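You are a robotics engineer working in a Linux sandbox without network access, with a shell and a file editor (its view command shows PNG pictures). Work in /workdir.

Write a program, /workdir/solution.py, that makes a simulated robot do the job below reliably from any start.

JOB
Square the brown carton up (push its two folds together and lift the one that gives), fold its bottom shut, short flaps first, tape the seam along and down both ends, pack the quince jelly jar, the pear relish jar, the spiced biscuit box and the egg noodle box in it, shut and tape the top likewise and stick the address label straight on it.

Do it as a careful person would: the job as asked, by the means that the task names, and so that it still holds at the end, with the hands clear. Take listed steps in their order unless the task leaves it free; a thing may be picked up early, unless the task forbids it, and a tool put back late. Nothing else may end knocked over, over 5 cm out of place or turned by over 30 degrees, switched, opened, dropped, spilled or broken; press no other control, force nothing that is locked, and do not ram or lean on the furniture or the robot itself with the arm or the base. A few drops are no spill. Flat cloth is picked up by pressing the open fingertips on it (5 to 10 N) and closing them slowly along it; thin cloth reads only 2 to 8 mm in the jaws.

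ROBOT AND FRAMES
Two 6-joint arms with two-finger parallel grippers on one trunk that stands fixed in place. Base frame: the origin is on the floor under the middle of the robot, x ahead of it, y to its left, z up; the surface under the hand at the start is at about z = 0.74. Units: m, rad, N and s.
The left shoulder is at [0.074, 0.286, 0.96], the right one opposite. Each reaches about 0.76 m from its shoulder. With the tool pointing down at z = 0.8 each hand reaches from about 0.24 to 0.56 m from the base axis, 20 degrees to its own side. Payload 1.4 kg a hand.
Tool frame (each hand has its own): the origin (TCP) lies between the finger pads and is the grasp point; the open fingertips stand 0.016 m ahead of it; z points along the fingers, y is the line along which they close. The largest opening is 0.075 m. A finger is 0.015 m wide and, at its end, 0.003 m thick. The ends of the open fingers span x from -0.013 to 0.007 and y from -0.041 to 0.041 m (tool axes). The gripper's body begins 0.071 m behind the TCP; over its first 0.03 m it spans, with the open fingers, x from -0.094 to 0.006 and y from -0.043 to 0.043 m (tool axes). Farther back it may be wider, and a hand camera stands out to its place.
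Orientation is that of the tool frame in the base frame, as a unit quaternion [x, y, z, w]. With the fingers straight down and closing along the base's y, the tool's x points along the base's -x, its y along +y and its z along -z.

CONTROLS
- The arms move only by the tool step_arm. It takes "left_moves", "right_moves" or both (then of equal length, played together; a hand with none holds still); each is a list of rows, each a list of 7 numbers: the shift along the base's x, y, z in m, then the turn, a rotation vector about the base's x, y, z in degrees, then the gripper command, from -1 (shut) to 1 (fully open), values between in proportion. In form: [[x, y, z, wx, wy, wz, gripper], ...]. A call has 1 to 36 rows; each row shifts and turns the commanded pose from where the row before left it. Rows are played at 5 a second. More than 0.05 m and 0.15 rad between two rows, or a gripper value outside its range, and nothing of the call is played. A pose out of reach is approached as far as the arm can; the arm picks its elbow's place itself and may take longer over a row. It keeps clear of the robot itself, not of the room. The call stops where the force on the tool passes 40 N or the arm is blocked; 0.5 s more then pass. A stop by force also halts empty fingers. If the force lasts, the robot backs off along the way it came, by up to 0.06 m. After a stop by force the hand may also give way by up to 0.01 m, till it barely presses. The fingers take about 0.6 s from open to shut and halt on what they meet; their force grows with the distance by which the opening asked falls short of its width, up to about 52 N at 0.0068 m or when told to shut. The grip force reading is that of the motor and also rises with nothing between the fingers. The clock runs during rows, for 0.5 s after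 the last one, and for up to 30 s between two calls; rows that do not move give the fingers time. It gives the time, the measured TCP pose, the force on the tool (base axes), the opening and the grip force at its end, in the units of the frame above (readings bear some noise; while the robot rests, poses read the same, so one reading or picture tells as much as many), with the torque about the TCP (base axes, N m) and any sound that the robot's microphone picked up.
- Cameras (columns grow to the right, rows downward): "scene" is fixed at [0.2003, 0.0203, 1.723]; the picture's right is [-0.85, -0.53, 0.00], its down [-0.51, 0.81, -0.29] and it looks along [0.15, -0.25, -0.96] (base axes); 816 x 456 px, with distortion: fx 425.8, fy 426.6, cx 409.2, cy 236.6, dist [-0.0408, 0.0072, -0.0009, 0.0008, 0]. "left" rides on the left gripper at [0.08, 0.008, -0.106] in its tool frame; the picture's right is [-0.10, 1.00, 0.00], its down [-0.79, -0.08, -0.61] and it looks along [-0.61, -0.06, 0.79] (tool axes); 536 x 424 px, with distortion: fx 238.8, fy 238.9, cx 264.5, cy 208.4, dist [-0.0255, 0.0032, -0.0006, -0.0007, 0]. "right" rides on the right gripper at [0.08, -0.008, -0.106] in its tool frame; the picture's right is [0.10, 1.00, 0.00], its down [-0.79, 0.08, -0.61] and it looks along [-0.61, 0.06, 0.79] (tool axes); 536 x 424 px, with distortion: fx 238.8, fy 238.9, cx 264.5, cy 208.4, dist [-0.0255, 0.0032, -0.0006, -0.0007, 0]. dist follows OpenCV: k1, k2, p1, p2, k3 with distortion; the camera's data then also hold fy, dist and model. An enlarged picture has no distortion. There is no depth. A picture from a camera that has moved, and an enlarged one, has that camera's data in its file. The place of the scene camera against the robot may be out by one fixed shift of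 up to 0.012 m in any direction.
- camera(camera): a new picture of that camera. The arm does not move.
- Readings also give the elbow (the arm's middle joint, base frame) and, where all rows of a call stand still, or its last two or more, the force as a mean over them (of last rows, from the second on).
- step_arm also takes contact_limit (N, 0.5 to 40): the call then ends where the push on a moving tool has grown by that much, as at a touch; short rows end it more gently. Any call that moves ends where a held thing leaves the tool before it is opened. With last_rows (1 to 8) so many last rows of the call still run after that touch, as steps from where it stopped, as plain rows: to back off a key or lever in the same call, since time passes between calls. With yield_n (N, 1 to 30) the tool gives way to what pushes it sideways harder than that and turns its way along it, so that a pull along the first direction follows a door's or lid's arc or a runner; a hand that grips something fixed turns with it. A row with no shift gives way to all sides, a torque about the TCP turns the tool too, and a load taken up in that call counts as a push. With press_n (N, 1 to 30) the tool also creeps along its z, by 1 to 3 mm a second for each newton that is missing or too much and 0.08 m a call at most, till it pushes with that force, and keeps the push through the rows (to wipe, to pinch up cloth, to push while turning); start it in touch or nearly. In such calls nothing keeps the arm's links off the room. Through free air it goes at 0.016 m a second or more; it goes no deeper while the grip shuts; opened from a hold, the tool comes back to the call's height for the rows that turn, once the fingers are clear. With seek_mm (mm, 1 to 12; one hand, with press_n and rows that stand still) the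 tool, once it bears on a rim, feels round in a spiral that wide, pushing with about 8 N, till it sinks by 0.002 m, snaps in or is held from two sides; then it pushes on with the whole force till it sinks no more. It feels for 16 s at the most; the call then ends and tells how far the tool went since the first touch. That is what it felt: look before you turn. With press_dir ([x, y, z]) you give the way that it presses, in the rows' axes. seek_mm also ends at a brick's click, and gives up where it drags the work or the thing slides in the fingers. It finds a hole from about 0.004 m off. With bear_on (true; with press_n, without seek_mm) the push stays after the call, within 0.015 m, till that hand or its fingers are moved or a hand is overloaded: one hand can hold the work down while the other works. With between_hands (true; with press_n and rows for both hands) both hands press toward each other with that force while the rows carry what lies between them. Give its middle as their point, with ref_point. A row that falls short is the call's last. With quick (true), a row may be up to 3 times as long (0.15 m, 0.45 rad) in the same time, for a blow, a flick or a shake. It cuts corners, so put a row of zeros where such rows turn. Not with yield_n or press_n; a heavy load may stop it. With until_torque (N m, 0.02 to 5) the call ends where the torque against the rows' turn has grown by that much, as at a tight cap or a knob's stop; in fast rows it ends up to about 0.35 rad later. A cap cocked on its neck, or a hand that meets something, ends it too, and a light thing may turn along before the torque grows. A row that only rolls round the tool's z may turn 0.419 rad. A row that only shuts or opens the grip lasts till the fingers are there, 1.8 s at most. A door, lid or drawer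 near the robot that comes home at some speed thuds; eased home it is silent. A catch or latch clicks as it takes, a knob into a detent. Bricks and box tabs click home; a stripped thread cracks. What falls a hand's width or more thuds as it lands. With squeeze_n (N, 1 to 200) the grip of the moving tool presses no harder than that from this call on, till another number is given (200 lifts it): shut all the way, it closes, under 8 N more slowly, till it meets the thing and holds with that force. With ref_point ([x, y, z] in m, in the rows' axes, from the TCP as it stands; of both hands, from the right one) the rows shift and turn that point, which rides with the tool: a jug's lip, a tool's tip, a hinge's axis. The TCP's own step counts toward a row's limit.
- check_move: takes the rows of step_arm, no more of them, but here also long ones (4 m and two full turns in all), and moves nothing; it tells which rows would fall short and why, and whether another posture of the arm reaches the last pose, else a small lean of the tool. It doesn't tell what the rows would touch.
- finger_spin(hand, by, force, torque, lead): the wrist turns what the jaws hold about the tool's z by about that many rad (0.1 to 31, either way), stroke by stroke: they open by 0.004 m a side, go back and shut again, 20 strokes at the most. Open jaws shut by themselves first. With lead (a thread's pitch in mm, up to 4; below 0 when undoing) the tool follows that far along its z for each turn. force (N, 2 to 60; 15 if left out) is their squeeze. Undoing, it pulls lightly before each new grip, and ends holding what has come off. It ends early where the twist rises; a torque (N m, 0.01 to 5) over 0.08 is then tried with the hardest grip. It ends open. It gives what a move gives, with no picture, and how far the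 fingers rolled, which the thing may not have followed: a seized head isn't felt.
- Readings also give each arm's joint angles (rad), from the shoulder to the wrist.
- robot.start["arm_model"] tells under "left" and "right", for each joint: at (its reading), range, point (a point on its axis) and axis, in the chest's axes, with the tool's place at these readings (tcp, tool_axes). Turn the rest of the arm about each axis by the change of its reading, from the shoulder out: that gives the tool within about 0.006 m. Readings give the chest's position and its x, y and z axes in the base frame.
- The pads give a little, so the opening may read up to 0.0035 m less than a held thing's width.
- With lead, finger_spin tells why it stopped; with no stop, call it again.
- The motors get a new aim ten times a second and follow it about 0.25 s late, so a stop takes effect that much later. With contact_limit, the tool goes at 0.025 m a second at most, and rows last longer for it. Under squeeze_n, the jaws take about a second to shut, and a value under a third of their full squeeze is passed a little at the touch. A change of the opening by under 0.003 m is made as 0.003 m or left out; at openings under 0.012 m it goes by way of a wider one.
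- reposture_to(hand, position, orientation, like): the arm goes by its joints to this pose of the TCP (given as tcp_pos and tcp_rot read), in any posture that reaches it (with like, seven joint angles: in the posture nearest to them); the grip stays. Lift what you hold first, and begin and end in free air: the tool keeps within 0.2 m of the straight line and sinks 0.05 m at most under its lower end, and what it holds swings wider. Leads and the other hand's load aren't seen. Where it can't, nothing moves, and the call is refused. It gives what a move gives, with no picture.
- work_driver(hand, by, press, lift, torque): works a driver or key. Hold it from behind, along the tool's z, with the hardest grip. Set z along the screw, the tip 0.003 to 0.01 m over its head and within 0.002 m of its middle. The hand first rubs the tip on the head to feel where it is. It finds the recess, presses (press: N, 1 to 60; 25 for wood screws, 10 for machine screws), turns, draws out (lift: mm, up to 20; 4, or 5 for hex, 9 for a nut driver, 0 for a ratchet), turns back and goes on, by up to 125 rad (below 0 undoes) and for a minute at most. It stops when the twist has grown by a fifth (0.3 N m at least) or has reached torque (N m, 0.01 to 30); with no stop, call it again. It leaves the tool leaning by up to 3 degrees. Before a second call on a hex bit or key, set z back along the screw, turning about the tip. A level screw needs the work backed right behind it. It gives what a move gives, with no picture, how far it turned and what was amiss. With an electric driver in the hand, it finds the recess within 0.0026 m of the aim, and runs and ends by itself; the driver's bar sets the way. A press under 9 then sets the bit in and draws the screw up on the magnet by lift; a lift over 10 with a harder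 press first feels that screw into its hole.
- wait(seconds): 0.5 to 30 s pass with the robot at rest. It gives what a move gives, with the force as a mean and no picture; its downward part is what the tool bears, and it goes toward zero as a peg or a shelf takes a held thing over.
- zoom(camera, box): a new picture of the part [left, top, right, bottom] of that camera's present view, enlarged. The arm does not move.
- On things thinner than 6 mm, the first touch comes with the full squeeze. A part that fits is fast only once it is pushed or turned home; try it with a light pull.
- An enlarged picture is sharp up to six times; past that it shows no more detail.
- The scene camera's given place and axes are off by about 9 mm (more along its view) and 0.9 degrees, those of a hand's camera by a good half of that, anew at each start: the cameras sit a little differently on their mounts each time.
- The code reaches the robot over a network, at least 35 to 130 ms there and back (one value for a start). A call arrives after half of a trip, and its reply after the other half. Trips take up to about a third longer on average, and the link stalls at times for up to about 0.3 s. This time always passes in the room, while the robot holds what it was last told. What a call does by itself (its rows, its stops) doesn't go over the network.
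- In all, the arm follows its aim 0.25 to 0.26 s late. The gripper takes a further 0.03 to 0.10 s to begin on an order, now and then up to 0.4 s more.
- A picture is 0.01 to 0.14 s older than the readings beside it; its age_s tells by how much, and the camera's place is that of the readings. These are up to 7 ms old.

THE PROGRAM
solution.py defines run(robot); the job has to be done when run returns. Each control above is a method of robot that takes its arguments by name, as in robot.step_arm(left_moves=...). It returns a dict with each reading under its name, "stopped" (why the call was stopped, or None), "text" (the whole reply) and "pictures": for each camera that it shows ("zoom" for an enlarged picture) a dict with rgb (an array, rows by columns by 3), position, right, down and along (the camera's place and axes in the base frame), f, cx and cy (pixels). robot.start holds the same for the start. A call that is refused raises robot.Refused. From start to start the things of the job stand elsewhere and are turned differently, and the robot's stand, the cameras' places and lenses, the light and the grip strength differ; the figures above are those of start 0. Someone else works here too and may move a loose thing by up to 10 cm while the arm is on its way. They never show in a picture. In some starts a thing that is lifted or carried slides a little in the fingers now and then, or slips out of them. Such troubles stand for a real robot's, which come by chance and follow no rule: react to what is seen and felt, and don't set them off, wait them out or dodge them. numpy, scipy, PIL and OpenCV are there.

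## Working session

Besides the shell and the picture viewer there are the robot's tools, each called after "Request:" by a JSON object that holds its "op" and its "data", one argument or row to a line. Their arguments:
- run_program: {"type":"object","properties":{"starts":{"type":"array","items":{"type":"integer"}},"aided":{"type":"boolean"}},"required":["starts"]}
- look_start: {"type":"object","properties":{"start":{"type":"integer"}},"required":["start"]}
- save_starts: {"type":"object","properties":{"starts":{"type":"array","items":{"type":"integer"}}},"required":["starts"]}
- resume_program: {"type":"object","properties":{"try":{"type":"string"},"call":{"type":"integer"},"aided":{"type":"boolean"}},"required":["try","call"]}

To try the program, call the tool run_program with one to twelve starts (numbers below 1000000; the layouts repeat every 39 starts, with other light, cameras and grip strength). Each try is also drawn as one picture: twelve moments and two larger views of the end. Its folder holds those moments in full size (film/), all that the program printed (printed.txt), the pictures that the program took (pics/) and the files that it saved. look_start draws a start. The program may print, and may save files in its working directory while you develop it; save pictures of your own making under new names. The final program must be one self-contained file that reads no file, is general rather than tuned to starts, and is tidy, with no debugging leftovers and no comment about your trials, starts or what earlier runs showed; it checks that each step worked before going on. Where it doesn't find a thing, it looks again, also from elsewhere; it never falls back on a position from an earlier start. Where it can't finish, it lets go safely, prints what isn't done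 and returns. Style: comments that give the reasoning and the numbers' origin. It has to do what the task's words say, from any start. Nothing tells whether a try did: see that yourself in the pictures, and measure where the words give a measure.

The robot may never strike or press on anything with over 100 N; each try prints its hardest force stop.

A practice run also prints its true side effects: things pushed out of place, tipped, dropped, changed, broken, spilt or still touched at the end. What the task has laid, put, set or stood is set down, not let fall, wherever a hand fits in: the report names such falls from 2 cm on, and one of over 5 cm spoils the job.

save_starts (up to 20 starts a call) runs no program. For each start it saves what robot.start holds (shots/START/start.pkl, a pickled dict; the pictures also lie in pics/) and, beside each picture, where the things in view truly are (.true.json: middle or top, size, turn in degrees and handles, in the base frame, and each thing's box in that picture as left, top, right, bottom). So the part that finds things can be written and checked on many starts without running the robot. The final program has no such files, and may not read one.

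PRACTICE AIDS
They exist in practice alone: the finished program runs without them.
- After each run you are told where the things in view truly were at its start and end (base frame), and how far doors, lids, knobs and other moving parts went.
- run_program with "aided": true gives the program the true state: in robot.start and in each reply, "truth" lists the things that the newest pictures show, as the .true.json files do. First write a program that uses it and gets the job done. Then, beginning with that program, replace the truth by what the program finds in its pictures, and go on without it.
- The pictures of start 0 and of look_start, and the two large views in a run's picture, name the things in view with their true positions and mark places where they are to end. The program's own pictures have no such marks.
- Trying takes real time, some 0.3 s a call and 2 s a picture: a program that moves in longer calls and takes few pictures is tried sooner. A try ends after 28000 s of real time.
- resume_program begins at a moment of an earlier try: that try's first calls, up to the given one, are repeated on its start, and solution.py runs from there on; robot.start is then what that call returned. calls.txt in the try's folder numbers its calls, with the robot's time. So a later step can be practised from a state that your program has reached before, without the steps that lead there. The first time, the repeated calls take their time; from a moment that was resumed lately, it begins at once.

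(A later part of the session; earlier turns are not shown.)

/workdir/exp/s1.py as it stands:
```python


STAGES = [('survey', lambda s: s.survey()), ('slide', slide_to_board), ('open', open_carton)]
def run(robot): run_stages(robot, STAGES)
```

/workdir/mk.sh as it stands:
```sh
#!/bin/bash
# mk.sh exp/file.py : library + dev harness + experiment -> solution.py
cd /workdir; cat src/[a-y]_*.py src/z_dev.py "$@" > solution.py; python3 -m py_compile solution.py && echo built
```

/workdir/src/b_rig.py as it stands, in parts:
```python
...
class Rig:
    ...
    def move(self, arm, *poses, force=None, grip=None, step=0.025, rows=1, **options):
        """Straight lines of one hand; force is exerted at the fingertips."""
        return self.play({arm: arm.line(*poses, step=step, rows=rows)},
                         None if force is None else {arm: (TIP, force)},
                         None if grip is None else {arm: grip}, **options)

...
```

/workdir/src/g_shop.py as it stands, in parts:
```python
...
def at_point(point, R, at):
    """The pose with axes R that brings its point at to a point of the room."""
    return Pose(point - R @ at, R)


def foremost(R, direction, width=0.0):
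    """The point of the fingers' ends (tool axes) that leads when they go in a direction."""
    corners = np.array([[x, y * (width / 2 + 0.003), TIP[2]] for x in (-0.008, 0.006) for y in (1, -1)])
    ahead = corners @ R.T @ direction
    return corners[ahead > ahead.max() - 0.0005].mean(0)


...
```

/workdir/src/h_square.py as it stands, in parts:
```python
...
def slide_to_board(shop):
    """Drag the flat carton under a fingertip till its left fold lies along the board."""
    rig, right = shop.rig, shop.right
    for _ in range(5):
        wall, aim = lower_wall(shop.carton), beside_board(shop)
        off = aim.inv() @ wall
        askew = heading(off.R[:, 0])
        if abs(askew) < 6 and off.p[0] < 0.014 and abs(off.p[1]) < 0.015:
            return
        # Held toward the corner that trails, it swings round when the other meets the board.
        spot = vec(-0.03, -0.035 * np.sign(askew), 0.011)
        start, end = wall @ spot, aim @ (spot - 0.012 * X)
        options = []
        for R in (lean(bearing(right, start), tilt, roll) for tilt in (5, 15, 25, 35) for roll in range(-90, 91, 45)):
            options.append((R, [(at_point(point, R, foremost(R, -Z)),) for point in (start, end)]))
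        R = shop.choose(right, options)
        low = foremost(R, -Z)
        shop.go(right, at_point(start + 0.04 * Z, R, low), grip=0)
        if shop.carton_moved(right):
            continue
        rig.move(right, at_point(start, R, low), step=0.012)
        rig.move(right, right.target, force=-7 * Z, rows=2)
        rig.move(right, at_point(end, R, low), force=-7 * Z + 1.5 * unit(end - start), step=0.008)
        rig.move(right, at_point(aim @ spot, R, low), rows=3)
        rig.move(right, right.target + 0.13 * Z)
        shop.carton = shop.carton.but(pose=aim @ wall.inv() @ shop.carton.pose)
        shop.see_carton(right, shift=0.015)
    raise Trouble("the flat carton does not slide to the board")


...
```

```bash
cd /workdir; cat exp/flap1.py; echo ------; cat exp/e19.py; echo ------; cat exp/e21.py; echo -----; cat exp/e22.py
```

```text
HL,HW,HH,TH,FL=0.095,0.0675,0.0505,0.0035,0.0685
def stand_up(rig,B,boxes,end,depth):
    """B: lying box frame (x right, y forward); end: level frame on the table; depth: rim height when standing."""
    L=rig.left; hinge=vec(0,-HH,HW+TH/2); diag=math.hypot(depth,2*HW)
    H0=Pose(B@hinge,B.R); H1=Pose(end@vec(0,HW+TH/2,depth),end.R@rot(X,-90)); top=Pose(end@vec(0,0.01,diag+0.012),H1.R)
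    down=[Pose(end@vec(0,0.01+(HW+TH/2-0.01)*s,diag+0.012-(diag+0.014-depth)*s**1.5),H1.R) for s in np.linspace(0,1,7)[1:]]
    cands=[]; back=Pose(-0.045*Y); grip=vec(0,-FL+0.014,0)
    for dl in (10,20):
      bent=H0@Pose(R=rot(X,-dl)); first=Pose(H0@grip,bent.R)@Pose(-grip)
      up=[bent.toward(top,s)+0.02*math.sin(math.pi*s)*Z for s in np.linspace(0,1,13)]
      for gam in (50,57,65):
            z=vec(sin(gam),cos(gam),0); g=Pose(grip-0.01*X,axes(z,x=cross(Z,z)))
            cands.append(((dl,gam,g,first,up),[f@g for f in [first]+up[::3]+down[-1:]]+[first@back@g,H1@back@g]))
    (_,_,g,first,up),_=best_of(rig,L,cands,boxes+[TABLE_TOP,CHEST],0.04,mate=False,say=2)
    car=Box(B,(0.21,0.24,0.143))
    travel(rig,L,first@back@g,boxes+[car],grip=0.045); rig.settle(L); rig.move(L,first@g,step=0.012); rig.settle(L); show(L)
    rig.move(L,first.toward(up[0],0.7)@g,grip=0.008,rows=6); rig.move(L,up[0]@g,grip=0,rows=3,squeeze_n=15); show(L,'pinched'); rig.look(); tr()
    rig.move(L,*[f@g for f in up[1:]],step=0.02); rig.look(); tr('hang'); show(L)
    rig.move(L,*[f@g for f in down],step=0.008); rig.settle(L); rig.look(); tr('down'); show(L)
    rig.move(L,L.target,force=-4*Z,rows=3); rig.look(); tr('pressed'); show(L)
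    return g
def flap_frame(S,name,angle):
    """origin on the hinge, x along it, y out of the outer face, z along the flap"""
    across=rot(Z,-getattr(S,'skew',0))@Y; short=name in('left','right')
    p={'left':-X*(HL+TH/2),'right':X*(HL+TH/2),'near':-across*(HW+TH/2),'far':across*(HW+TH/2)}[name]
    out={'left':cross(Z,across),'right':cross(across,Z),'near':-Y,'far':Y}[name]
    return S@Pose(p-0.004*short*Z,axes(Z*cos(angle)-out*sin(angle),y=out*cos(angle)+Z*sin(angle)))
def flap_box(S,n,a): return Box(flap_frame(S,n,a)@Pose(FL/2*Z),(2*(HW if n in('left','right') else HL),TH,FL))
def carton_boxes(S,**ang):
    h=S.p[2]-TABLE; return [Box(S-(h/2+0.004)*Z,(2*(HL+TH),2*(HW+TH),h))]+[flap_box(S,n,a) for n,a in ang.items()]
def on_flap(S,name,angle,Rm,side,r=0.055,off=0,at=None):
    F=flap_frame(S,name,angle); k=S.R[:,1 if name in('left','right') else 0]; p=F@vec(0,TH/2+off,r)
    return at_point(p+F.R[:,0]*(side-(p-S.p)@k)/(F.R[:,0]@k),Rm,foremost(Rm,-F.R[:,1]) if at is None else at)
def fpush(S,name,angle,f): return -f*flap_frame(S,name,angle).R[:,1]
def tstand(rim,S0=None):
    k='bottom' if rim>0.12 else 'top'; P={}; es=[]
    for n,x in PX.now.items():
        if n.endswith(k+' flap'):
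            P[n.split()[0]]=np.array(x['pivot'])
            if n.split()[0] in('front','back'): e=unit(x['axis']); es.append(-e*np.sign(e[1]))
    if DRY or not es: S=S0+0; S.skew=getattr(S0,'skew',12); return S
    e=unit(np.mean(es,0)*(1,1,0)); w=cross(Z,e)
    if 'front' in P and 'back' in P:
        p=(P['front']+P['back'])/2; d=P['back']-P['front']; d*=np.sign(d@w); skew=math.degrees(math.atan2(d@e,d@w))
    else:
        skew=90-tphi(); n=[n for n in P if n in('front','back')][0]; across=rot(Z,-skew)@w
        p=P[n]+across*(HW+TH/2)*np.sign((S0.p-P[n])@w)
    S=Pose(p,np.column_stack([e,w,Z])); S.skew=skew; print('rim',p,'yaw %.1f skew %.1f'%(heading(e),skew)); return S
def sweep(rig,arm,S,name,P,a0,a1,f,step=8):
    A=np.linspace(a0,a1,2+int(abs(a1-a0)/step))[1:]
    return rig.play({arm:[arm.solve(P(a)) for a in A]},{arm:[(TIP,fpush(S,name,a,f)) for a in A]})
def plan_push(rig,arm,S,name,angles,boxes,sides,r=0.056,mate=True,hand=0):
    """orientation and side for pushing a flap through the angles"""
    o=other(rig,arm); ob=np.vstack(arm_balls(o,o.goal)) if mate else None; best=[]; mid=on_flap(S,name,45,np.eye(3),0).p
    az0=heading(mid-vec(0.06,-0.3*arm.side,0)); H=hand_balls(hand); body=H[H[:,2]<-0.015]; fb=[flap_box(S,name,a) for a in angles]
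    inward=-flap_frame(S,name,0).R[:,1]; sq=heading(inward)
    for az in range(-120,121,20):
      for t in (10,20,30,40,50):
        R0=lean(az0+az,t)
        for ro in range(-180,180,15):
          Rm=R0@rot(Z,ro)
          for sd in sides:
            s=9
            for a,f in zip(angles,fb):
                T=on_flap(S,name,a,Rm,sd(a),r); c=min(f.gaps(placed(T,body)).min()*3,*(b.gaps(placed(T,H)).min() for b in boxes))
                s=min(s,c/0.015)
                if s<0.1: break
                q=inverse(arm.side,T); s=min(s,arm.room(q)/0.15)
                if s<0.1: break
                if mate: s=min(s,(ball_gap(arm_balls(arm,q,hand)[0],ob)-0.005)/0.015)
            if s>=0.1: best.append((s,az0+az,t,ro,Rm,sd))
    if not best: raise Trouble('no push')
    s,az,t,ro,Rm,sd=max(best,key=lambda b:b[0]); print('push',arm.name,name,len(best),'score %.2f az %.0f tilt %d roll %d side %.3f'%(s,az,t,ro,sd(90)))
    return lambda a,off=0: on_flap(S,name,a,Rm,sd(a),r,off)
def plan_pinch(rig,arm,S,name,boxes,sides,gams):
    F=flap_frame(S,name,0); e=S.R[:,0]; cands=[]
    for sd in sides:
        for gam in gams:
            for sg in (1,-1):
                z=-Z*cos(gam)-e*sin(gam); T=Pose(F@((FL-0.014)*Z)+sd*e,axes(z,y=sg*F.R[:,1]))
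                if flap_box(S,name,0).gaps(placed(T,PALM)).min()>0.006: cands.append(((sd,gam,sg),[T,T+0.04*Z]))
    return best_of(rig,arm,cands,boxes,0.03)[1]
def pinch_shut(rig,arm,**k):
    rig.move(arm,arm.target,grip=0.008,rows=4); rig.move(arm,arm.target,grip=0,rows=3,squeeze_n=25,**k)
def st(rig,tag,*arms):
    rig.look(); tr(tag+''.join(' %s F=%s err=%s'%(a.name[0],a.felt().round(1),(1000*(a.pose.p-a.target.p)).round()) for a in arms))
def swing(rig,arm,S,name,gr,a0,a1,press=4,step=7):
    A=np.linspace(a0,a1,2+int(abs(a1-a0)/step))[1:]
    return rig.move(arm,*[flap_frame(S,name,a)@gr for a in A],force=-press*Z)
def short_pinch(S,name,t=15):
    F=flap_frame(S,name,0); ac=S.R@rot(Z,-getattr(S,'skew',0))@Y
    return F.inv()@Pose(F@((FL-0.012)*Z)-0.035*ac,axes(-Z*cos(t)+ac*sin(t),x=-ac))
def prefold(rig,S,name,gr):
    R=rig.right; swing(rig,R,S,name,gr,0,56); st(rig,'prefolded',R); swing(rig,R,S,name,gr,56,26,2,10)
    rig.move(R,R.target,grip=0.025,rows=3); rig.move(R,R.target@Pose(-0.04*Z),step=0.015); st(rig,'released',R)
def press_shorts(rig,S,boxes):
    L,R=rig.arms; e=S.R[:,0]; car=carton_boxes(S,left=25,right=25,near=0,far=0); longs=car[3:]
    Rr=S.R@axes(vec(0,sin(24),-cos(24)),x=-Y); outer=vec(-0.001,np.sign(Rr[:,1]@e)*0.038,0.016)
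    def PR(a,off=0): return on_flap(S,'right',a,Rr,0.02,0.057,off,outer)
    def PL(k,a,off=0): return on_flap(S,'left',a,lean(heading(e)+k[0],k[1],k[2]),k[3],k[4],off)
    Rb=np.vstack(arm_balls(R,R.solve(PR(90)),WIDEST)); best=[]
    for k in [(az,t,ro,sd,r) for az in(-10,0,10,20) for t in(40,50,60) for ro in (-30,0,30) for sd in(-0.03,-0.015,0) for r in (0.045,)]:
        qs=[inverse(-1,PL(k,a)) for a in(20,55,92)]; r=min(L.room(q) for q in qs)
        if r>0.1: best.append((min(clearance(L,q,boxes+longs,Rb,0) for q in qs),k))
    c,k=max(best); print('L',k,c,'R-longs',[round(clearance(R,R.solve(PR(a)),longs,width=WIDEST),3) for a in (20,50,90)])
    travel(rig,R,PR(25,0.015),boxes+car,grip=WIDEST); travel(rig,L,PL(k,25,0.015),boxes+car,grip=0); rig.settle(L,R)
    s=np.linspace(0,1,15)[1:]; al=np.interp(s,(0,0.45,0.8,1),(22,58,92,92)); ar=np.interp(s,(0,0.45,0.8,1),(22,58,72,92)); f=lambda a: 2.3*np.clip((a-25)/30,0,1)
    rig.play({L:L.line(PL(k,22),rows=3),R:R.line(PR(22),rows=3)})
    for part in (slice(0,6),slice(6,11),slice(11,14)):
        rig.play({L:[L.solve(PL(k,a)) for a in al[part]],R:[R.solve(PR(a)) for a in ar[part]]},{L:[(TIP,fpush(S,'left',a,f(a))) for a in al[part]],R:[(outer,fpush(S,'right',a,f(a))) for a in ar[part]]}); st(rig,'push',L,R)
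    rig.play({R:[R.goal]*3,L:L.line(L.target+0.02*Z-0.01*e,rows=3)},{R:(TIP,-4.2*Z)}); rig.move(L,L.target+0.03*Z-0.06*e); rig.settle(R); st(rig,'R holds',R)
def fold_long(rig,S,name,boxes,top=75):
    L,R=rig.arms; e=S.R[:,0]; F=flap_frame(S,name,0); cands=[]
    for gam in (50,60,70,80):
        for x in (-0.082,-0.075):
            z=e*sin(gam)-Z*cos(gam); gr=F.inv()@Pose(F@(0.05*Z)+x*e,axes(z,x=-Z))
            cands.append(((gam,x,gr),[flap_frame(S,name,a)@gr for a in (0,40,top)]+[F@gr@Pose(-0.05*Z)]))
    (_,_,gr),_=best_of(rig,L,cands,boxes+carton_boxes(S),0.004,say=2)
    travel(rig,L,F@gr@Pose(-0.045*Z),boxes+carton_boxes(S,**{name:0}),grip=0.03); rig.settle(L); rig.move(L,F@gr,step=0.015); rig.settle(L); pinch_shut(rig,L); st(rig,'pinched',L)
    swing(rig,L,S,name,gr,0,35,3); st(rig,'35',L); swing(rig,L,S,name,gr,35,top,3); st(rig,'top',L); return gr
def release_long(rig,S,name,gr,top=75):
    L=rig.left; swing(rig,L,S,name,gr,top,45,1,10); rig.move(L,L.target,grip=0.025,rows=3); rig.move(L,L.target@Pose(-0.05*Z),step=0.015); st(rig,'released',L)
def hold_longs(rig,S,boxes,x=-0.03,tilt=55):
    L=rig.left; e=S.R[:,0]; Rm=lean(heading(e),tilt); at=vec(0.006,0,0.016)
    def P(h): return at_point(S.p+x*e+h*Z,Rm,at)
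    travel(rig,L,P(0.075),boxes+carton_boxes(S,near=45,far=45),grip=0.062); rig.settle(L)
    rig.move(L,P(0.04),step=0.012); rig.move(L,P(0.002),grip=0.024,force=-8*Z,step=0.006); st(rig,'L holds',L)
------
def run(robot):
    rig,(S,g)=begin(robot,'030_start28/ck_held.pkl'); L,R=rig.arms; e,w=S.R[:,0],S.R[:,1]
    def st(tag,arm): rig.look(); tr(tag+' F=%s err=%s'%(arm.felt().round(1),(1000*(arm.pose.p-arm.target.p)).round()))
    def longs(): return [flap_box(S,'near',0),flap_box(S,'far',0)]
    corner=S@(rot(Z,-S.skew)@Y*(HW+TH/2)+X*(HL+TH/2))
    def skewed(k):
        T=Pose(corner-S.R@(rot(Z,-k)@Y*(HW+TH/2)+X*(HL+TH/2)),S.R); T.skew=k; return T
    def pinch(k,t=15):
        F=flap_frame(skewed(k),'right',0); ac=S.R@rot(Z,-k)@Y
        return Pose(F@((FL-0.012)*Z)-0.035*ac,axes(-Z*cos(t)+ac*sin(t),x=-ac))
    T=pinch(S.skew)
    travel(rig,R,T+0.04*Z,room()+carton_boxes(S,left=0,right=0,near=0,far=0),grip=0.035); rig.settle(R); rig.move(R,T,step=0.015); rig.settle(R)
    rig.move(R,T,grip=0.008,rows=4); rig.move(R,T,grip=0,rows=3,squeeze_n=25); st('R pinch',R)
    rig.move(L,L.target,rows=2)
    rig.move(R,*[pinch(k) for k in np.linspace(S.skew,-45,8)],step=0.012); rig.settle(R); st('over',R)
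    rig.move(R,pinch(-55),rows=3); rig.robot.wait(seconds=8); st('over+',R)
    rig.move(R,*[pinch(k) for k in np.linspace(-45,0,6)],step=0.012); rig.settle(R,L); st('square',R)
    rig.move(R,R.target,force=-4*Z,rows=3); S=skewed(0)
    rig.move(L,L.target,grip=0.03,rows=4); rig.move(L,L.target+0.045*Z,step=0.015); st('L off',L); S=tstand(0.17,S); ck('sq',rig,(S,g))
    PL=plan_push(rig,L,S,'left',(135,90,0,45),longs(),[lambda a,w=w:w for w in (-0.015,0,0.015)])
    travel(rig,L,PL(0,0.02),room()+carton_boxes(S,left=0,near=0,far=0),grip=0); rig.settle(L); rig.move(L,PL(0),rows=3)
    for a0,a1 in ((0,20),(20,50),(50,90)):
        sweep(rig,L,S,'left',PL,a0,a1,1); st(f'a={a1}',L)
    if not DRY and PX.now['left bottom flap']['now']<45: return
    back=60
    for top,F in ((90,0),(110,0),(135,0),(135,3)):
        if top>90: sweep(rig,L,S,'left',PL,back,top,1,12)
        if F: rig.move(L,L.target,force=fpush(S,'left',135,F+1),rows=3)
        if top>90: st(f'top={top} F={F}',L)
        back=top-80; sweep(rig,L,S,'left',PL,top,back,0,15); st('   rest',L)
    sweep(rig,L,S,'left',PL,back,135,1,12); rig.move(L,L.target,force=-4*Z,rows=3); st('hold',L)
    rig.move(R,R.target,grip=0.03,rows=4); st('R open',R); S=tstand(0.17,S)
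    Rr=R.target.R; outer=vec(-0.001,np.sign(Rr[:,1]@e)*0.015,0.016)
    def PR(a): return on_flap(S,'right',a,rot(S.R[:,1],15*min(1,a/60))@Rr,-0.028,0.054,0,outer)
    print([round(clearance(R,R.solve(PR(a)),longs(),np.vstack(arm_balls(L,L.goal)),0.03),3) for a in range(0,151,15)])
    rig.move(R,PR(0),rows=3)
    for a0,a1 in ((0,35),(35,90),(90,135)):
        sweep(rig,R,S,'right',PR,a0,a1,1); st(f'a={a1}',R)
    rig.move(R,R.target,force=fpush(S,'right',135,4),rows=3); rig.robot.wait(seconds=10); st('pressed',R)
    sweep(rig,R,S,'right',PR,135,50,0,15); sweep(rig,L,S,'left',PL,135,50,0,15); st('   rest',L); S=tstand(0.17,S); ck('shorts',rig,(S,g)); zoom_at(rig,S.p,0.15,tag='shorts')
------
def run(robot):
    rig,(S,g)=begin(robot,'031_start28/ck_sq.pkl'); L,R=rig.arms; e,w=S.R[:,0],S.R[:,1]
    rig.move(L,L.target+0.03*Z-0.1*e); travel(rig,L,PARKED,room()+carton_boxes(S,left=0,right=0,near=0,far=0))
    prefold(rig,S,'right',flap_frame(S,'right',0).inv()@R.target); S=tstand(0.17,S)
    gr=short_pinch(S,'left',8); T=flap_frame(S,'left',0)@gr
    print([round(clearance(R,R.solve(flap_frame(S,'left',a)@gr),carton_boxes(S,right=25,near=0,far=0)[1:],None,0),3) for a in (0,30,45,56)])
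    travel(rig,R,T@Pose(-0.04*Z),room()+carton_boxes(S,left=0,right=25,near=0,far=0),grip=0.035); rig.settle(R); rig.move(R,T,step=0.015); rig.settle(R); pinch_shut(rig,R)
    prefold(rig,S,'left',gr); S=tstand(0.17,S); ck('pre',rig,S)
    press_shorts(rig,S,room()); S=tstand(0.17,S); ck('shorts',rig,S)
    if not DRY and min(PX.now[n+' bottom flap']['now'] for n in('left','right') if n+' bottom flap' in PX.now)<75: return
    gr=fold_long(rig,S,'near',room()); rig.move(R,R.target@Pose(-0.09*Z),step=0.02); travel(rig,R,PARKED,room()+carton_boxes(S,near=70,far=0))
    release_long(rig,S,'near',gr); S=tstand(0.17,S); ck('near',rig,S)
    gr=fold_long(rig,S,'far',room()); release_long(rig,S,'far',gr); S=tstand(0.17,S); ck('far',rig,S); zoom_at(rig,S.p,0.15,tag='longs')
    hold_longs(rig,S,room()); S=tstand(0.17,S); ck('closed',rig,S); zoom_at(rig,S.p,0.15,tag='closed')
-----
def run(robot):
    rig,S=begin(robot,'033_start28/ck_shorts.pkl'); L,R=rig.arms
    gr=fold_long(rig,S,'near',room()); rig.move(R,R.target+0.05*Z,step=0.02)
    S2=Pose((0.43,-0.18,S.p[2]),rot(Z,-88)); rig.move(L,flap_frame(S2,'near',75)@gr,step=0.012); rig.settle(L); st(rig,'moved',L); S=tstand(0.17,S2); e=S.R[:,0]
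    Rr=S.R@axes(vec(0,sin(24),-cos(24)),x=-Y)
    def PN(a,off=0): return on_flap(S,'near',a,Rr,0.05,0.045,off)
    rig.move(R,PN(73)+0.03*Z,grip=0); rig.settle(R); rig.move(R,PN(73),step=0.01,force=-2*Z)
    rig.move(L,L.target,grip=0.012,rows=3); rig.move(L,L.target@Pose(-0.05*Z),step=0.012); rig.move(R,PN(90),force=-8*Z,rows=4); st(rig,'R presses',R); S=tstand(0.17,S)
    gr=fold_long(rig,S,'far',room()); release_long(rig,S,'far',gr); S=tstand(0.17,S); ck('far',rig,S)
    hold_longs(rig,S,room(),x=-0.04); rig.move(R,R.target@Pose(-0.09*Z),step=0.02); travel(rig,R,PARKED,room()+carton_boxes(S)); st(rig,'R off',L); S=tstand(0.17,S); ck('closed',rig,S); zoom_at(rig,S.p,0.15,tag='closed')
    gr=gun_fetch(rig,room(False)+carton_boxes(S)); e=S.R[:,0]
    travel(rig,R,Pose(S@vec(0.1085+0.03,0,-0.04),gwork(-e,125))@Pose(-ROLLER)@gr,room(False)+carton_boxes(S)); rig.settle(R); rig.look(); tgun(R,'ready'); ck('ready',rig,(S,gr))
    zoom_at(rig,S@vec(0.1,0,0),0.12,tag='ready')
```

```bash
cd /workdir; export OMP_NUM_THREADS=1; ./mk.sh exp/s1.py; time python3 tools/dry.py
```

```text
built
4 FAIL the right hand cannot reach [0.46 0.02 0.85] slide_to_board:1427 move:339 line:247 solve:239
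6 FAIL the right hand cannot reach [ 0.52 -0.08  0.85] slide_to_board:1427 move:339 line:247 solve:239
ok 37 of 39 time 43
<slide_to_board:1418> median 1.38 worst 1.26(25) 1.37(1) 1.37(4) 1.37(7) 1.37(10)
<push_folds:1480> median 1.4 worst 1.25(15) 1.3(3) 1.35(25) 1.36(36) 1.38(20)
<pin_lower_flap:1453> median 1.01 worst 0.49(12) 0.52(32) 0.56(0) 0.56(1) 0.56(37)
real	0m45.354s
user	1m27.084s
sys	0m0.201s
```

```bash
cd /workdir; python3 - <<'E'
import re
p='src/h_square.py'; s=open(p).read()
s=s.replace("""            options.append((R, [(at_point(point, R, foremost(R, -Z)),) for point in (start, end)]))""","""            options.append((R, [(at_point(point, R, foremost(R, -Z)),) for point in (start, end, end + 0.1 * Z)]))""")
s=s.replace("rig.move(right, right.target + 0.13 * Z)","rig.move(right, right.target + 0.1 * Z)")
open(p,'w').write(s)
E
export OMP_NUM_THREADS=1; ./mk.sh exp/s1.py; python3 tools/dry.py 4 6
```

```text
built
ok 2 of 2 time 46
<slide_to_board:1418> median 1.37 worst 1.37(4) 1.37(6)
<push_folds:1480> median 1.36 worst 1.33(6) 1.4(4)
<pin_lower_flap:1453> median 0.88 worst 0.56(4) 1.19(6)
```

Request:
{"op": "run_program", "data": {
  "starts": [0,4,6,12,28,33],
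  "aided": true
}}

```text
start 0: the program ran to its end; ended at 143 s after 79 calls; force stops 0; side effects: parcel right is still touched; picture: runs/041_start0/film.png
truly, at the start (base frame, m): brown carton middle [0.398, -0.234, 0.742], turned -84.0 degrees; quince jelly jar middle [0.303, 0.07, 0.782], turned -88.0 degrees; brown carton inside top [0.354, -0.238, 0.811], turned -84.0 degrees; pear relish jar middle [0.306, -0.026, 0.782], turned -88.0 degrees; spiced biscuit box middle [0.388, 0.077, 0.776], turned -88.0 degrees; egg noodle box middle [0.391, -0.033, 0.781], turned -88.0 degrees; address label middle [0.509, 0.029, 0.823], turned -88.0 degrees; brown carton left bottom flap middle [0.315, -0.215, 0.748], turned to 0.0 degrees (shut 90.0, open 0.0); brown carton front bottom flap middle [0.314, -0.243, 0.742], turned to 0.0 degrees (shut 90.0, open 0.0); brown carton left wall middle [0.395, -0.206, 0.748], turned to 2.0 degrees (shut 90.0, open 0.0); parts board middle [0.434, 0.026, 0.744], turned -88.0 degrees; brown carton back bottom flap middle [0.328, -0.377, 0.75], turned to 0.0 degrees (shut 90.0, open 0.0); brown carton back wall middle [0.413, -0.368, 0.75], turned to 178.0 degrees (shut 90.0, open 0.0); brown carton left top flap middle [0.476, -0.198, 0.748], turned to 0.0 degrees (shut 90.0, open 0.0); brown carton front top flap middle [0.483, -0.225, 0.742], turned to 0.0 degrees (shut 90.0, open 0.0); label feeder middle [0.535, 0.029, 0.785], turned -88.0 degrees
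truly, at the end (base frame, m): brown carton middle [0.427, -0.174, 0.742], turned -88.0 degrees; quince jelly jar middle [0.303, 0.071, 0.782], turned -88.0 degrees; brown carton inside top [0.382, -0.176, 0.811], turned -88.0 degrees; pear relish jar middle [0.306, -0.025, 0.782], turned -88.0 degrees; spiced biscuit box middle [0.388, 0.078, 0.776], turned -88.0 degrees; egg noodle box middle [0.391, -0.032, 0.781], turned -88.0 degrees; address label middle [0.509, 0.03, 0.823], turned -88.0 degrees; brown carton right wall middle [0.432, -0.33, 0.774], turned to 28.0 degrees (shut 90.0, open 0.0); brown carton front bottom flap middle [0.342, -0.177, 0.742], turned to 0.4 degrees (shut 90.0, open 0.0); brown carton back wall middle [0.431, -0.293, 0.809], turned to 152.0 degrees (shut 90.0, open 0.0); brown carton right bottom flap middle [0.351, -0.332, 0.774], turned to -0.0 degrees (shut 90.0, open 0.0); brown carton left bottom flap middle [0.344, -0.14, 0.777], turned to -0.0 degrees (shut 90.0, open 0.0); brown carton back bottom flap middle [0.346, -0.296, 0.809], turned to 0.0 degrees (shut 90.0, open 0.0); brown carton right top flap middle [0.513, -0.327, 0.774], turned to -0.0 degrees (shut 90.0, open 0.0); brown carton back top flap middle [0.516, -0.29, 0.809], turned to 0.0 degrees (shut 90.0, open 0.0); brown carton left wall middle [0.426, -0.138, 0.777], turned to 28.0 degrees (shut 90.0, open 0.0)
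truly, parts that move: brown carton left bottom flap turns from 90 (shut) to 0 (open) degrees: 0 at the start, 0 to 0 on the way, -0 at the end; brown carton front bottom flap turns from 90 (shut) to 0 (open) degrees: 0 at the start, 0 to 0.4 on the way, 0.4 at the end; brown carton left wall turns from 90 (shut) to 0 (open) degrees: 2 at the start, 2 to 74.1 on the way, 28 at the end; brown carton back bottom flap turns from 90 (shut) to 0 (open) degrees: 0 at the start, 0 to 0 on the way, 0 at the end; brown carton back wall turns from 90 (shut) to 0 (open) degrees: 178 at the start, 105.9 to 178 on the way, 152 at the end; brown carton left top flap turns from 90 (shut) to 0 (open) degrees: 0 at the start, 0 to 0 on the way, 0 at the end; brown carton front top flap turns from 90 (shut) to 0 (open) degrees: 0 at the start, 0 to 0.8 on the way, 0.8 at the end; brown carton back top flap turns from 90 (shut) to 0 (open) degrees: 0 at the start, 0 to 0 on the way, 0 at the end
FAILED in open Trouble('the left arm was stopped on its way') call 78 t=143

start 4: the program ran to its end; ended at 161 s after 90 calls; force stops 0; side effects: none; picture: runs/041_start4/film.png
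truly, at the start (base frame, m): brown carton middle [0.445, -0.074, 0.742], turned -108.0 degrees; quince jelly jar middle [0.299, 0.244, 0.782], turned -91.0 degrees; brown carton inside top [0.402, -0.06, 0.811], turned -108.0 degrees; pear relish jar middle [0.297, 0.148, 0.782], turned -91.0 degrees; spiced biscuit box middle [0.384, 0.247, 0.776], turned -91.0 degrees; egg noodle box middle [0.382, 0.137, 0.781], turned -91.0 degrees; address label middle [0.503, 0.193, 0.823], turned -91.0 degrees; brown carton back bottom flap middle [0.321, -0.175, 0.75], turned to 0.0 degrees (shut 90.0, open 0.0); brown carton front bottom flap middle [0.364, -0.047, 0.742], turned to 0.0 degrees (shut 90.0, open 0.0); brown carton left bottom flap middle [0.376, -0.022, 0.748], turned to 0.0 degrees (shut 90.0, open 0.0); parts board middle [0.428, 0.194, 0.744], turned -91.0 degrees; brown carton back wall middle [0.402, -0.202, 0.75], turned to 178.0 degrees (shut 90.0, open 0.0); brown carton left wall middle [0.453, -0.047, 0.748], turned to 2.0 degrees (shut 90.0, open 0.0); label feeder middle [0.529, 0.192, 0.785], turned -91.0 degrees; brown carton back top flap middle [0.483, -0.229, 0.75], turned to 0.0 degrees (shut 90.0, open 0.0); brown carton front top flap middle [0.525, -0.101, 0.742], turned to 0.0 degrees (shut 90.0, open 0.0)
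truly, at the end (base frame, m): brown carton middle [0.45, -0.009, 0.742], turned -91.0 degrees; quince jelly jar middle [0.299, 0.245, 0.782], turned -91.0 degrees; brown carton inside top [0.405, -0.008, 0.811], turned -91.0 degrees; pear relish jar middle [0.297, 0.149, 0.782], turned -91.0 degrees; spiced biscuit box middle [0.384, 0.247, 0.776], turned -91.0 degrees; egg noodle box middle [0.382, 0.138, 0.781], turned -91.0 degrees; address label middle [0.503, 0.193, 0.823], turned -91.0 degrees; brown carton left bottom flap middle [0.369, 0.036, 0.787], turned to 0.0 degrees (shut 90.0, open 0.0); brown carton front bottom flap middle [0.365, -0.007, 0.742], turned to -0.3 degrees (shut 90.0, open 0.0); brown carton back bottom flap middle [0.363, -0.113, 0.83], turned to 0.0 degrees (shut 90.0, open 0.0); brown carton right bottom flap middle [0.366, -0.156, 0.784], turned to -0.0 degrees (shut 90.0, open 0.0); brown carton left wall middle [0.451, 0.035, 0.787], turned to 38.4 degrees (shut 90.0, open 0.0); brown carton back wall middle [0.448, -0.114, 0.83], turned to 141.6 degrees (shut 90.0, open 0.0); brown carton right wall middle [0.447, -0.158, 0.784], turned to 38.4 degrees (shut 90.0, open 0.0); brown carton back top flap middle [0.533, -0.116, 0.829], turned to 0.0 degrees (shut 90.0, open 0.0); brown carton right top flap middle [0.528, -0.159, 0.784], turned to -0.0 degrees (shut 90.0, open 0.0)
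truly, parts that move: brown carton back bottom flap turns from 90 (shut) to 0 (open) degrees: 0 at the start, 0 to 0 on the way, 0 at the end; brown carton front bottom flap turns from 90 (shut) to 0 (open) degrees: 0 at the start, -0.8 to 0.1 on the way, -0.3 at the end; brown carton left bottom flap turns from 90 (shut) to 0 (open) degrees: 0 at the start, 0 to 0 on the way, 0 at the end; brown carton back wall turns from 90 (shut) to 0 (open) degrees: 178 at the start, 88.4 to 178 on the way, 141.6 at the end; brown carton left wall turns from 90 (shut) to 0 (open) degrees: 2 at the start, 2 to 91.6 on the way, 38.4 at the end; brown carton back top flap turns from 90 (shut) to 0 (open) degrees: 0 at the start, 0 to 0 on the way, 0 at the end; brown carton front top flap turns from 90 (shut) to 0 (open) degrees: 0 at the start, 0 to 0.3 on the way, 0.3 at the end; brown carton left top flap turns from 90 (shut) to 0 (open) degrees: 0 at the start, 0 to 0.1 on the way, 0.1 at the end
done to open call 90 t=159

start 6: the program ran to its end; ended at 137 s after 69 calls; force stops 0; side effects: none; picture: runs/041_start6/film.png
truly, at the start (base frame, m): quince jelly jar middle [0.663, 0.072, 0.782], turned 99.0 degrees; brown carton inside top [0.451, -0.146, 0.811], turned -93.0 degrees; pear relish jar middle [0.649, 0.167, 0.782], turned 99.0 degrees; spiced biscuit box middle [0.58, 0.055, 0.776], turned 99.0 degrees; egg noodle box middle [0.563, 0.163, 0.781], turned 99.0 degrees; address label middle [0.454, 0.088, 0.823], turned 99.0 degrees; label feeder middle [0.428, 0.084, 0.785], turned 99.0 degrees; brown carton left bottom flap middle [0.416, -0.117, 0.748], turned to 0.0 degrees (shut 90.0, open 0.0); brown carton front bottom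 flap middle [0.411, -0.144, 0.742], turned to 0.0 degrees (shut 90.0, open 0.0); parts board middle [0.528, 0.099, 0.744], turned 99.0 degrees; brown carton back bottom flap middle [0.404, -0.279, 0.75], turned to 0.0 degrees (shut 90.0, open 0.0); brown carton left wall middle [0.497, -0.121, 0.748], turned to 2.0 degrees (shut 90.0, open 0.0); brown carton right bottom flap middle [0.407, -0.307, 0.744], turned to -0.0 degrees (shut 90.0, open 0.0); brown carton back wall middle [0.489, -0.283, 0.75], turned to 178.0 degrees (shut 90.0, open 0.0); brown carton right wall middle [0.488, -0.311, 0.744], turned to 2.0 degrees (shut 90.0, open 0.0); brown carton left top flap middle [0.578, -0.125, 0.748], turned to 0.0 degrees (shut 90.0, open 0.0)
truly, at the end (base frame, m): brown carton middle [0.502, -0.109, 0.742], turned -81.0 degrees; quince jelly jar middle [0.663, 0.072, 0.782], turned 99.0 degrees; brown carton inside top [0.458, -0.116, 0.811], turned -81.0 degrees; pear relish jar middle [0.649, 0.167, 0.782], turned 99.0 degrees; spiced biscuit box middle [0.58, 0.055, 0.776], turned 99.0 degrees; egg noodle box middle [0.563, 0.164, 0.781], turned 99.0 degrees; address label middle [0.453, 0.089, 0.823], turned 99.0 degrees; brown carton left bottom flap middle [0.415, -0.08, 0.786], turned to 0.6 degrees (shut 90.0, open 0.0); brown carton front bottom flap middle [0.418, -0.122, 0.742], turned to -0.5 degrees (shut 90.0, open 0.0); brown carton back bottom flap middle [0.434, -0.228, 0.828], turned to 0.0 degrees (shut 90.0, open 0.0); brown carton right bottom flap middle [0.444, -0.27, 0.783], turned to -0.0 degrees (shut 90.0, open 0.0); brown carton left wall middle [0.496, -0.067, 0.786], turned to 37.1 degrees (shut 90.0, open 0.0); brown carton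 back wall middle [0.518, -0.216, 0.827], turned to 142.9 degrees (shut 90.0, open 0.0); brown carton right wall middle [0.524, -0.258, 0.783], turned to 37.1 degrees (shut 90.0, open 0.0); brown carton back top flap middle [0.602, -0.203, 0.827], turned to 0.0 degrees (shut 90.0, open 0.0); blue tape gun middle [0.526, -0.477, 0.777], turned -3.0 degrees
truly, parts that move: brown carton left bottom flap turns from 90 (shut) to 0 (open) degrees: 0 at the start, -0.3 to 0.6 on the way, 0.6 at the end; brown carton front bottom flap turns from 90 (shut) to 0 (open) degrees: 0 at the start, -1.1 to 0 on the way, -0.5 at the end; brown carton back bottom flap turns from 90 (shut) to 0 (open) degrees: 0 at the start, 0 to 0 on the way, 0 at the end; brown carton left wall turns from 90 (shut) to 0 (open) degrees: 2 at the start, 2 to 91.1 on the way, 37.1 at the end; brown carton right bottom flap turns from 90 (shut) to 0 (open) degrees: -0 at the start, -0 to -0 on the way, -0 at the end; brown carton back wall turns from 90 (shut) to 0 (open) degrees: 178 at the start, 88.9 to 178 on the way, 142.9 at the end; brown carton right wall turns from 90 (shut) to 0 (open) degrees: 2 at the start, 2 to 91.1 on the way, 37.1 at the end; brown carton left top flap turns from 90 (shut) to 0 (open) degrees: 0 at the start, 0 to 0 on the way, 0 at the end
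done to open call 69 t=135

start 12: the program ran to its end; ended at 135 s after 67 calls; force stops 0; side effects: none; picture: runs/041_start12/film.png
truly, at the start (base frame, m): quince jelly jar middle [0.314, 0.223, 0.782], turned -93.0 degrees; brown carton inside top [0.433, -0.059, 0.811], turned -101.0 degrees; pear relish jar middle [0.308, 0.127, 0.782], turned -93.0 degrees; spiced biscuit box middle [0.399, 0.222, 0.776], turned -93.0 degrees; egg noodle box middle [0.392, 0.112, 0.781], turned -93.0 degrees; address label middle [0.515, 0.163, 0.823], turned -93.0 degrees; parts board middle [0.441, 0.167, 0.744], turned -93.0 degrees; brown carton left bottom flap middle [0.403, -0.025, 0.748], turned to 0.0 degrees (shut 90.0, open 0.0); label feeder middle [0.541, 0.161, 0.785], turned -93.0 degrees; brown carton front bottom flap middle [0.394, -0.052, 0.742], turned to 0.0 degrees (shut 90.0, open 0.0); brown carton back bottom flap middle [0.368, -0.184, 0.75], turned to 0.0 degrees (shut 90.0, open 0.0); brown carton left wall middle [0.482, -0.041, 0.748], turned to 2.0 degrees (shut 90.0, open 0.0); brown carton back wall middle [0.451, -0.2, 0.75], turned to 178.0 degrees (shut 90.0, open 0.0); brown carton left top flap middle [0.562, -0.056, 0.748], turned to 0.0 degrees (shut 90.0, open 0.0); brown carton front top flap middle [0.561, -0.084, 0.742], turned to 0.0 degrees (shut 90.0, open 0.0); brown carton back top flap middle [0.535, -0.217, 0.75], turned to 0.0 degrees (shut 90.0, open 0.0)
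truly, at the end (base frame, m): brown carton middle [0.439, -0.035, 0.742], turned -93.0 degrees; quince jelly jar middle [0.314, 0.223, 0.782], turned -93.0 degrees; brown carton inside top [0.394, -0.033, 0.811], turned -93.0 degrees; pear relish jar middle [0.308, 0.128, 0.782], turned -93.0 degrees; spiced biscuit box middle [0.399, 0.222, 0.776], turned -93.0 degrees; egg noodle box middle [0.392, 0.113, 0.781], turned -93.0 degrees; address label middle [0.516, 0.163, 0.823], turned -93.0 degrees; brown carton front bottom flap middle [0.354, -0.031, 0.742], turned to -0.0 degrees (shut 90.0, open 0.0); brown carton left bottom flap middle [0.36, 0.012, 0.787], turned to 0.0 degrees (shut 90.0, open 0.0); brown carton back bottom flap middle [0.348, -0.136, 0.829], turned to 0.0 degrees (shut 90.0, open 0.0); brown carton right bottom flap middle [0.349, -0.18, 0.784], turned to -0.0 degrees (shut 90.0, open 0.0); brown carton left wall middle [0.441, 0.008, 0.787], turned to 38.2 degrees (shut 90.0, open 0.0); brown carton back wall middle [0.433, -0.141, 0.829], turned to 141.8 degrees (shut 90.0, open 0.0); brown carton right wall middle [0.43, -0.184, 0.784], turned to 38.2 degrees (shut 90.0, open 0.0); brown carton back top flap middle [0.518, -0.146, 0.829], turned to 0.0 degrees (shut 90.0, open 0.0); brown carton right top flap middle [0.511, -0.189, 0.784], turned to -0.0 degrees (shut 90.0, open 0.0)
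truly, parts that move: brown carton left bottom flap turns from 90 (shut) to 0 (open) degrees: 0 at the start, 0 to 0 on the way, 0 at the end; brown carton front bottom flap turns from 90 (shut) to 0 (open) degrees: 0 at the start, -0.3 to 0 on the way, -0 at the end; brown carton back bottom flap turns from 90 (shut) to 0 (open) degrees: 0 at the start, 0 to 0 on the way, 0 at the end; brown carton left wall turns from 90 (shut) to 0 (open) degrees: 2 at the start, 2 to 92.2 on the way, 38.2 at the end; brown carton back wall turns from 90 (shut) to 0 (open) degrees: 178 at the start, 87.8 to 178 on the way, 141.8 at the end; brown carton left top flap turns from 90 (shut) to 0 (open) degrees: 0 at the start, 0 to 0 on the way, 0 at the end; brown carton front top flap turns from 90 (shut) to 0 (open) degrees: 0 at the start, 0 to 0.1 on the way, 0.1 at the end; brown carton back top flap turns from 90 (shut) to 0 (open) degrees: 0 at the start, 0 to 0 on the way, 0 at the end
done to open call 67 t=133

start 28: the program ran to its end; ended at 150 s after 82 calls; force stops 0; side effects: none; picture: runs/041_start28/film.png
truly, at the start (base frame, m): quince jelly jar middle [0.365, 0.137, 0.782], turned -95.0 degrees; brown carton inside top [0.434, -0.153, 0.811], turned -115.0 degrees; pear relish jar middle [0.358, 0.042, 0.782], turned -95.0 degrees; spiced biscuit box middle [0.45, 0.135, 0.776], turned -95.0 degrees; egg noodle box middle [0.442, 0.025, 0.781], turned -95.0 degrees; address label middle [0.566, 0.073, 0.823], turned -95.0 degrees; brown carton back bottom flap middle [0.342, -0.259, 0.75], turned to 0.0 degrees (shut 90.0, open 0.0); brown carton back wall middle [0.419, -0.294, 0.75], turned to 178.0 degrees (shut 90.0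, open 0.0); brown carton front bottom flap middle [0.398, -0.136, 0.742], turned to 0.0 degrees (shut 90.0, open 0.0); brown carton left bottom flap middle [0.413, -0.113, 0.748], turned to 0.0 degrees (shut 90.0, open 0.0); brown carton left wall middle [0.486, -0.146, 0.748], turned to 2.0 degrees (shut 90.0, open 0.0); brown carton back top flap middle [0.496, -0.33, 0.75], turned to 0.0 degrees (shut 90.0, open 0.0); brown carton front top flap middle [0.552, -0.207, 0.742], turned to 0.0 degrees (shut 90.0, open 0.0); brown carton left top flap middle [0.56, -0.18, 0.748], turned to 0.0 degrees (shut 90.0, open 0.0); blue tape gun middle [0.475, -0.551, 0.777], turned -11.0 degrees; parts board middle [0.491, 0.079, 0.744], turned -95.0 degrees
truly, at the end (base frame, m): brown carton middle [0.454, -0.12, 0.742], turned -94.0 degrees; quince jelly jar middle [0.365, 0.139, 0.782], turned -95.0 degrees; brown carton inside top [0.409, -0.117, 0.811], turned -94.0 degrees; pear relish jar middle [0.357, 0.043, 0.782], turned -95.0 degrees; spiced biscuit box middle [0.45, 0.136, 0.776], turned -95.0 degrees; egg noodle box middle [0.441, 0.026, 0.781], turned -95.0 degrees; address label middle [0.566, 0.074, 0.823], turned -95.0 degrees; brown carton left bottom flap middle [0.376, -0.071, 0.787], turned to -0.0 degrees (shut 90.0, open 0.0); brown carton front bottom flap middle [0.369, -0.114, 0.742], turned to -0.0 degrees (shut 90.0, open 0.0); brown carton back bottom flap middle [0.361, -0.22, 0.829], turned to 0.0 degrees (shut 90.0, open 0.0); brown carton right bottom flap middle [0.361, -0.263, 0.784], turned to -0.0 degrees (shut 90.0, open 0.0); brown carton left wall middle [0.457, -0.077, 0.787], turned to 38.1 degrees (shut 90.0, open 0.0); brown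 carton back wall middle [0.445, -0.226, 0.829], turned to 141.9 degrees (shut 90.0, open 0.0); brown carton right wall middle [0.442, -0.269, 0.784], turned to 38.1 degrees (shut 90.0, open 0.0); brown carton back top flap middle [0.53, -0.232, 0.829], turned to 0.0 degrees (shut 90.0, open 0.0); brown carton right top flap middle [0.523, -0.275, 0.784], turned to -0.0 degrees (shut 90.0, open 0.0)
truly, parts that move: brown carton back bottom flap turns from 90 (shut) to 0 (open) degrees: 0 at the start, 0 to 0 on the way, 0 at the end; brown carton back wall turns from 90 (shut) to 0 (open) degrees: 178 at the start, 88.3 to 178 on the way, 141.9 at the end; brown carton front bottom flap turns from 90 (shut) to 0 (open) degrees: 0 at the start, -0.9 to 0 on the way, -0 at the end; brown carton left bottom flap turns from 90 (shut) to 0 (open) degrees: 0 at the start, 0 to 0 on the way, -0 at the end; brown carton left wall turns from 90 (shut) to 0 (open) degrees: 2 at the start, 2 to 91.7 on the way, 38.1 at the end; brown carton back top flap turns from 90 (shut) to 0 (open) degrees: 0 at the start, 0 to 0 on the way, 0 at the end; brown carton front top flap turns from 90 (shut) to 0 (open) degrees: 0 at the start, 0 to 0 on the way, 0 at the end; brown carton left top flap turns from 90 (shut) to 0 (open) degrees: 0 at the start, 0 to 0 on the way, 0 at the end
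done to open call 82 t=148

start 33: the program ran to its end; ended at 154 s after 90 calls; force stops 0; side effects: none; picture: runs/041_start33/film.png
truly, at the start (base frame, m): quince jelly jar middle [0.312, 0.077, 0.782], turned -87.0 degrees; brown carton inside top [0.359, -0.198, 0.811], turned -103.0 degrees; pear relish jar middle [0.318, -0.018, 0.782], turned -87.0 degrees; spiced biscuit box middle [0.397, 0.087, 0.776], turned -87.0 degrees; egg noodle box middle [0.403, -0.023, 0.781], turned -87.0 degrees; address label middle [0.52, 0.042, 0.823], turned -87.0 degrees; brown carton left bottom flap middle [0.329, -0.163, 0.748], turned to 0.0 degrees (shut 90.0, open 0.0); brown carton front bottom flap middle [0.32, -0.189, 0.742], turned to 0.0 degrees (shut 90.0, open 0.0); brown carton left wall middle [0.409, -0.181, 0.748], turned to 2.0 degrees (shut 90.0, open 0.0); brown carton back bottom flap middle [0.29, -0.321, 0.75], turned to 0.0 degrees (shut 90.0, open 0.0); brown carton back wall middle [0.373, -0.34, 0.75], turned to 178.0 degrees (shut 90.0, open 0.0); brown carton left top flap middle [0.488, -0.199, 0.748], turned to 0.0 degrees (shut 90.0, open 0.0); brown carton front top flap middle [0.486, -0.227, 0.742], turned to 0.0 degrees (shut 90.0, open 0.0); brown carton back top flap middle [0.456, -0.358, 0.75], turned to 0.0 degrees (shut 90.0, open 0.0); parts board middle [0.445, 0.037, 0.744], turned -87.0 degrees; label feeder middle [0.545, 0.043, 0.785], turned -87.0 degrees
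truly, at the end (base frame, m): brown carton middle [0.431, -0.165, 0.742], turned -86.0 degrees; quince jelly jar middle [0.312, 0.079, 0.782], turned -87.0 degrees; brown carton inside top [0.387, -0.167, 0.811], turned -86.0 degrees; pear relish jar middle [0.318, -0.017, 0.782], turned -87.0 degrees; spiced biscuit box middle [0.397, 0.088, 0.776], turned -87.0 degrees; egg noodle box middle [0.403, -0.022, 0.781], turned -87.0 degrees; address label middle [0.52, 0.043, 0.823], turned -87.0 degrees; brown carton left bottom flap middle [0.348, -0.127, 0.787], turned to 0.0 degrees (shut 90.0, open 0.0); brown carton front bottom flap middle [0.346, -0.17, 0.742], turned to -0.5 degrees (shut 90.0, open 0.0); brown carton back bottom flap middle [0.353, -0.277, 0.828], turned to 0.0 degrees (shut 90.0, open 0.0); brown carton right bottom flap middle [0.36, -0.319, 0.783], turned to -0.0 degrees (shut 90.0, open 0.0); brown carton left wall middle [0.429, -0.122, 0.786], turned to 37.2 degrees (shut 90.0, open 0.0); brown carton back wall middle [0.438, -0.272, 0.827], turned to 142.8 degrees (shut 90.0, open 0.0); brown carton right wall middle [0.441, -0.314, 0.783], turned to 37.2 degrees (shut 90.0, open 0.0); brown carton back top flap middle [0.523, -0.267, 0.827], turned to 0.0 degrees (shut 90.0, open 0.0); brown carton right top flap middle [0.522, -0.309, 0.783], turned to -0.0 degrees (shut 90.0, open 0.0)
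truly, parts that move: brown carton left bottom flap turns from 90 (shut) to 0 (open) degrees: 0 at the start, 0 to 0 on the way, 0 at the end; brown carton front bottom flap turns from 90 (shut) to 0 (open) degrees: 0 at the start, -1.1 to 0.1 on the way, -0.5 at the end; brown carton left wall turns from 90 (shut) to 0 (open) degrees: 2 at the start, 2 to 93.3 on the way, 37.2 at the end; brown carton back bottom flap turns from 90 (shut) to 0 (open) degrees: 0 at the start, 0 to 0 on the way, 0 at the end; brown carton back wall turns from 90 (shut) to 0 (open) degrees: 178 at the start, 86.7 to 178 on the way, 142.8 at the end; brown carton left top flap turns from 90 (shut) to 0 (open) degrees: 0 at the start, 0 to 0 on the way, 0 at the end; brown carton front top flap turns from 90 (shut) to 0 (open) degrees: 0 at the start, 0 to 0 on the way, 0 at the end; brown carton back top flap turns from 90 (shut) to 0 (open) degrees: 0 at the start, 0 to 0 on the way, 0 at the end
done to open call 90 t=152
```

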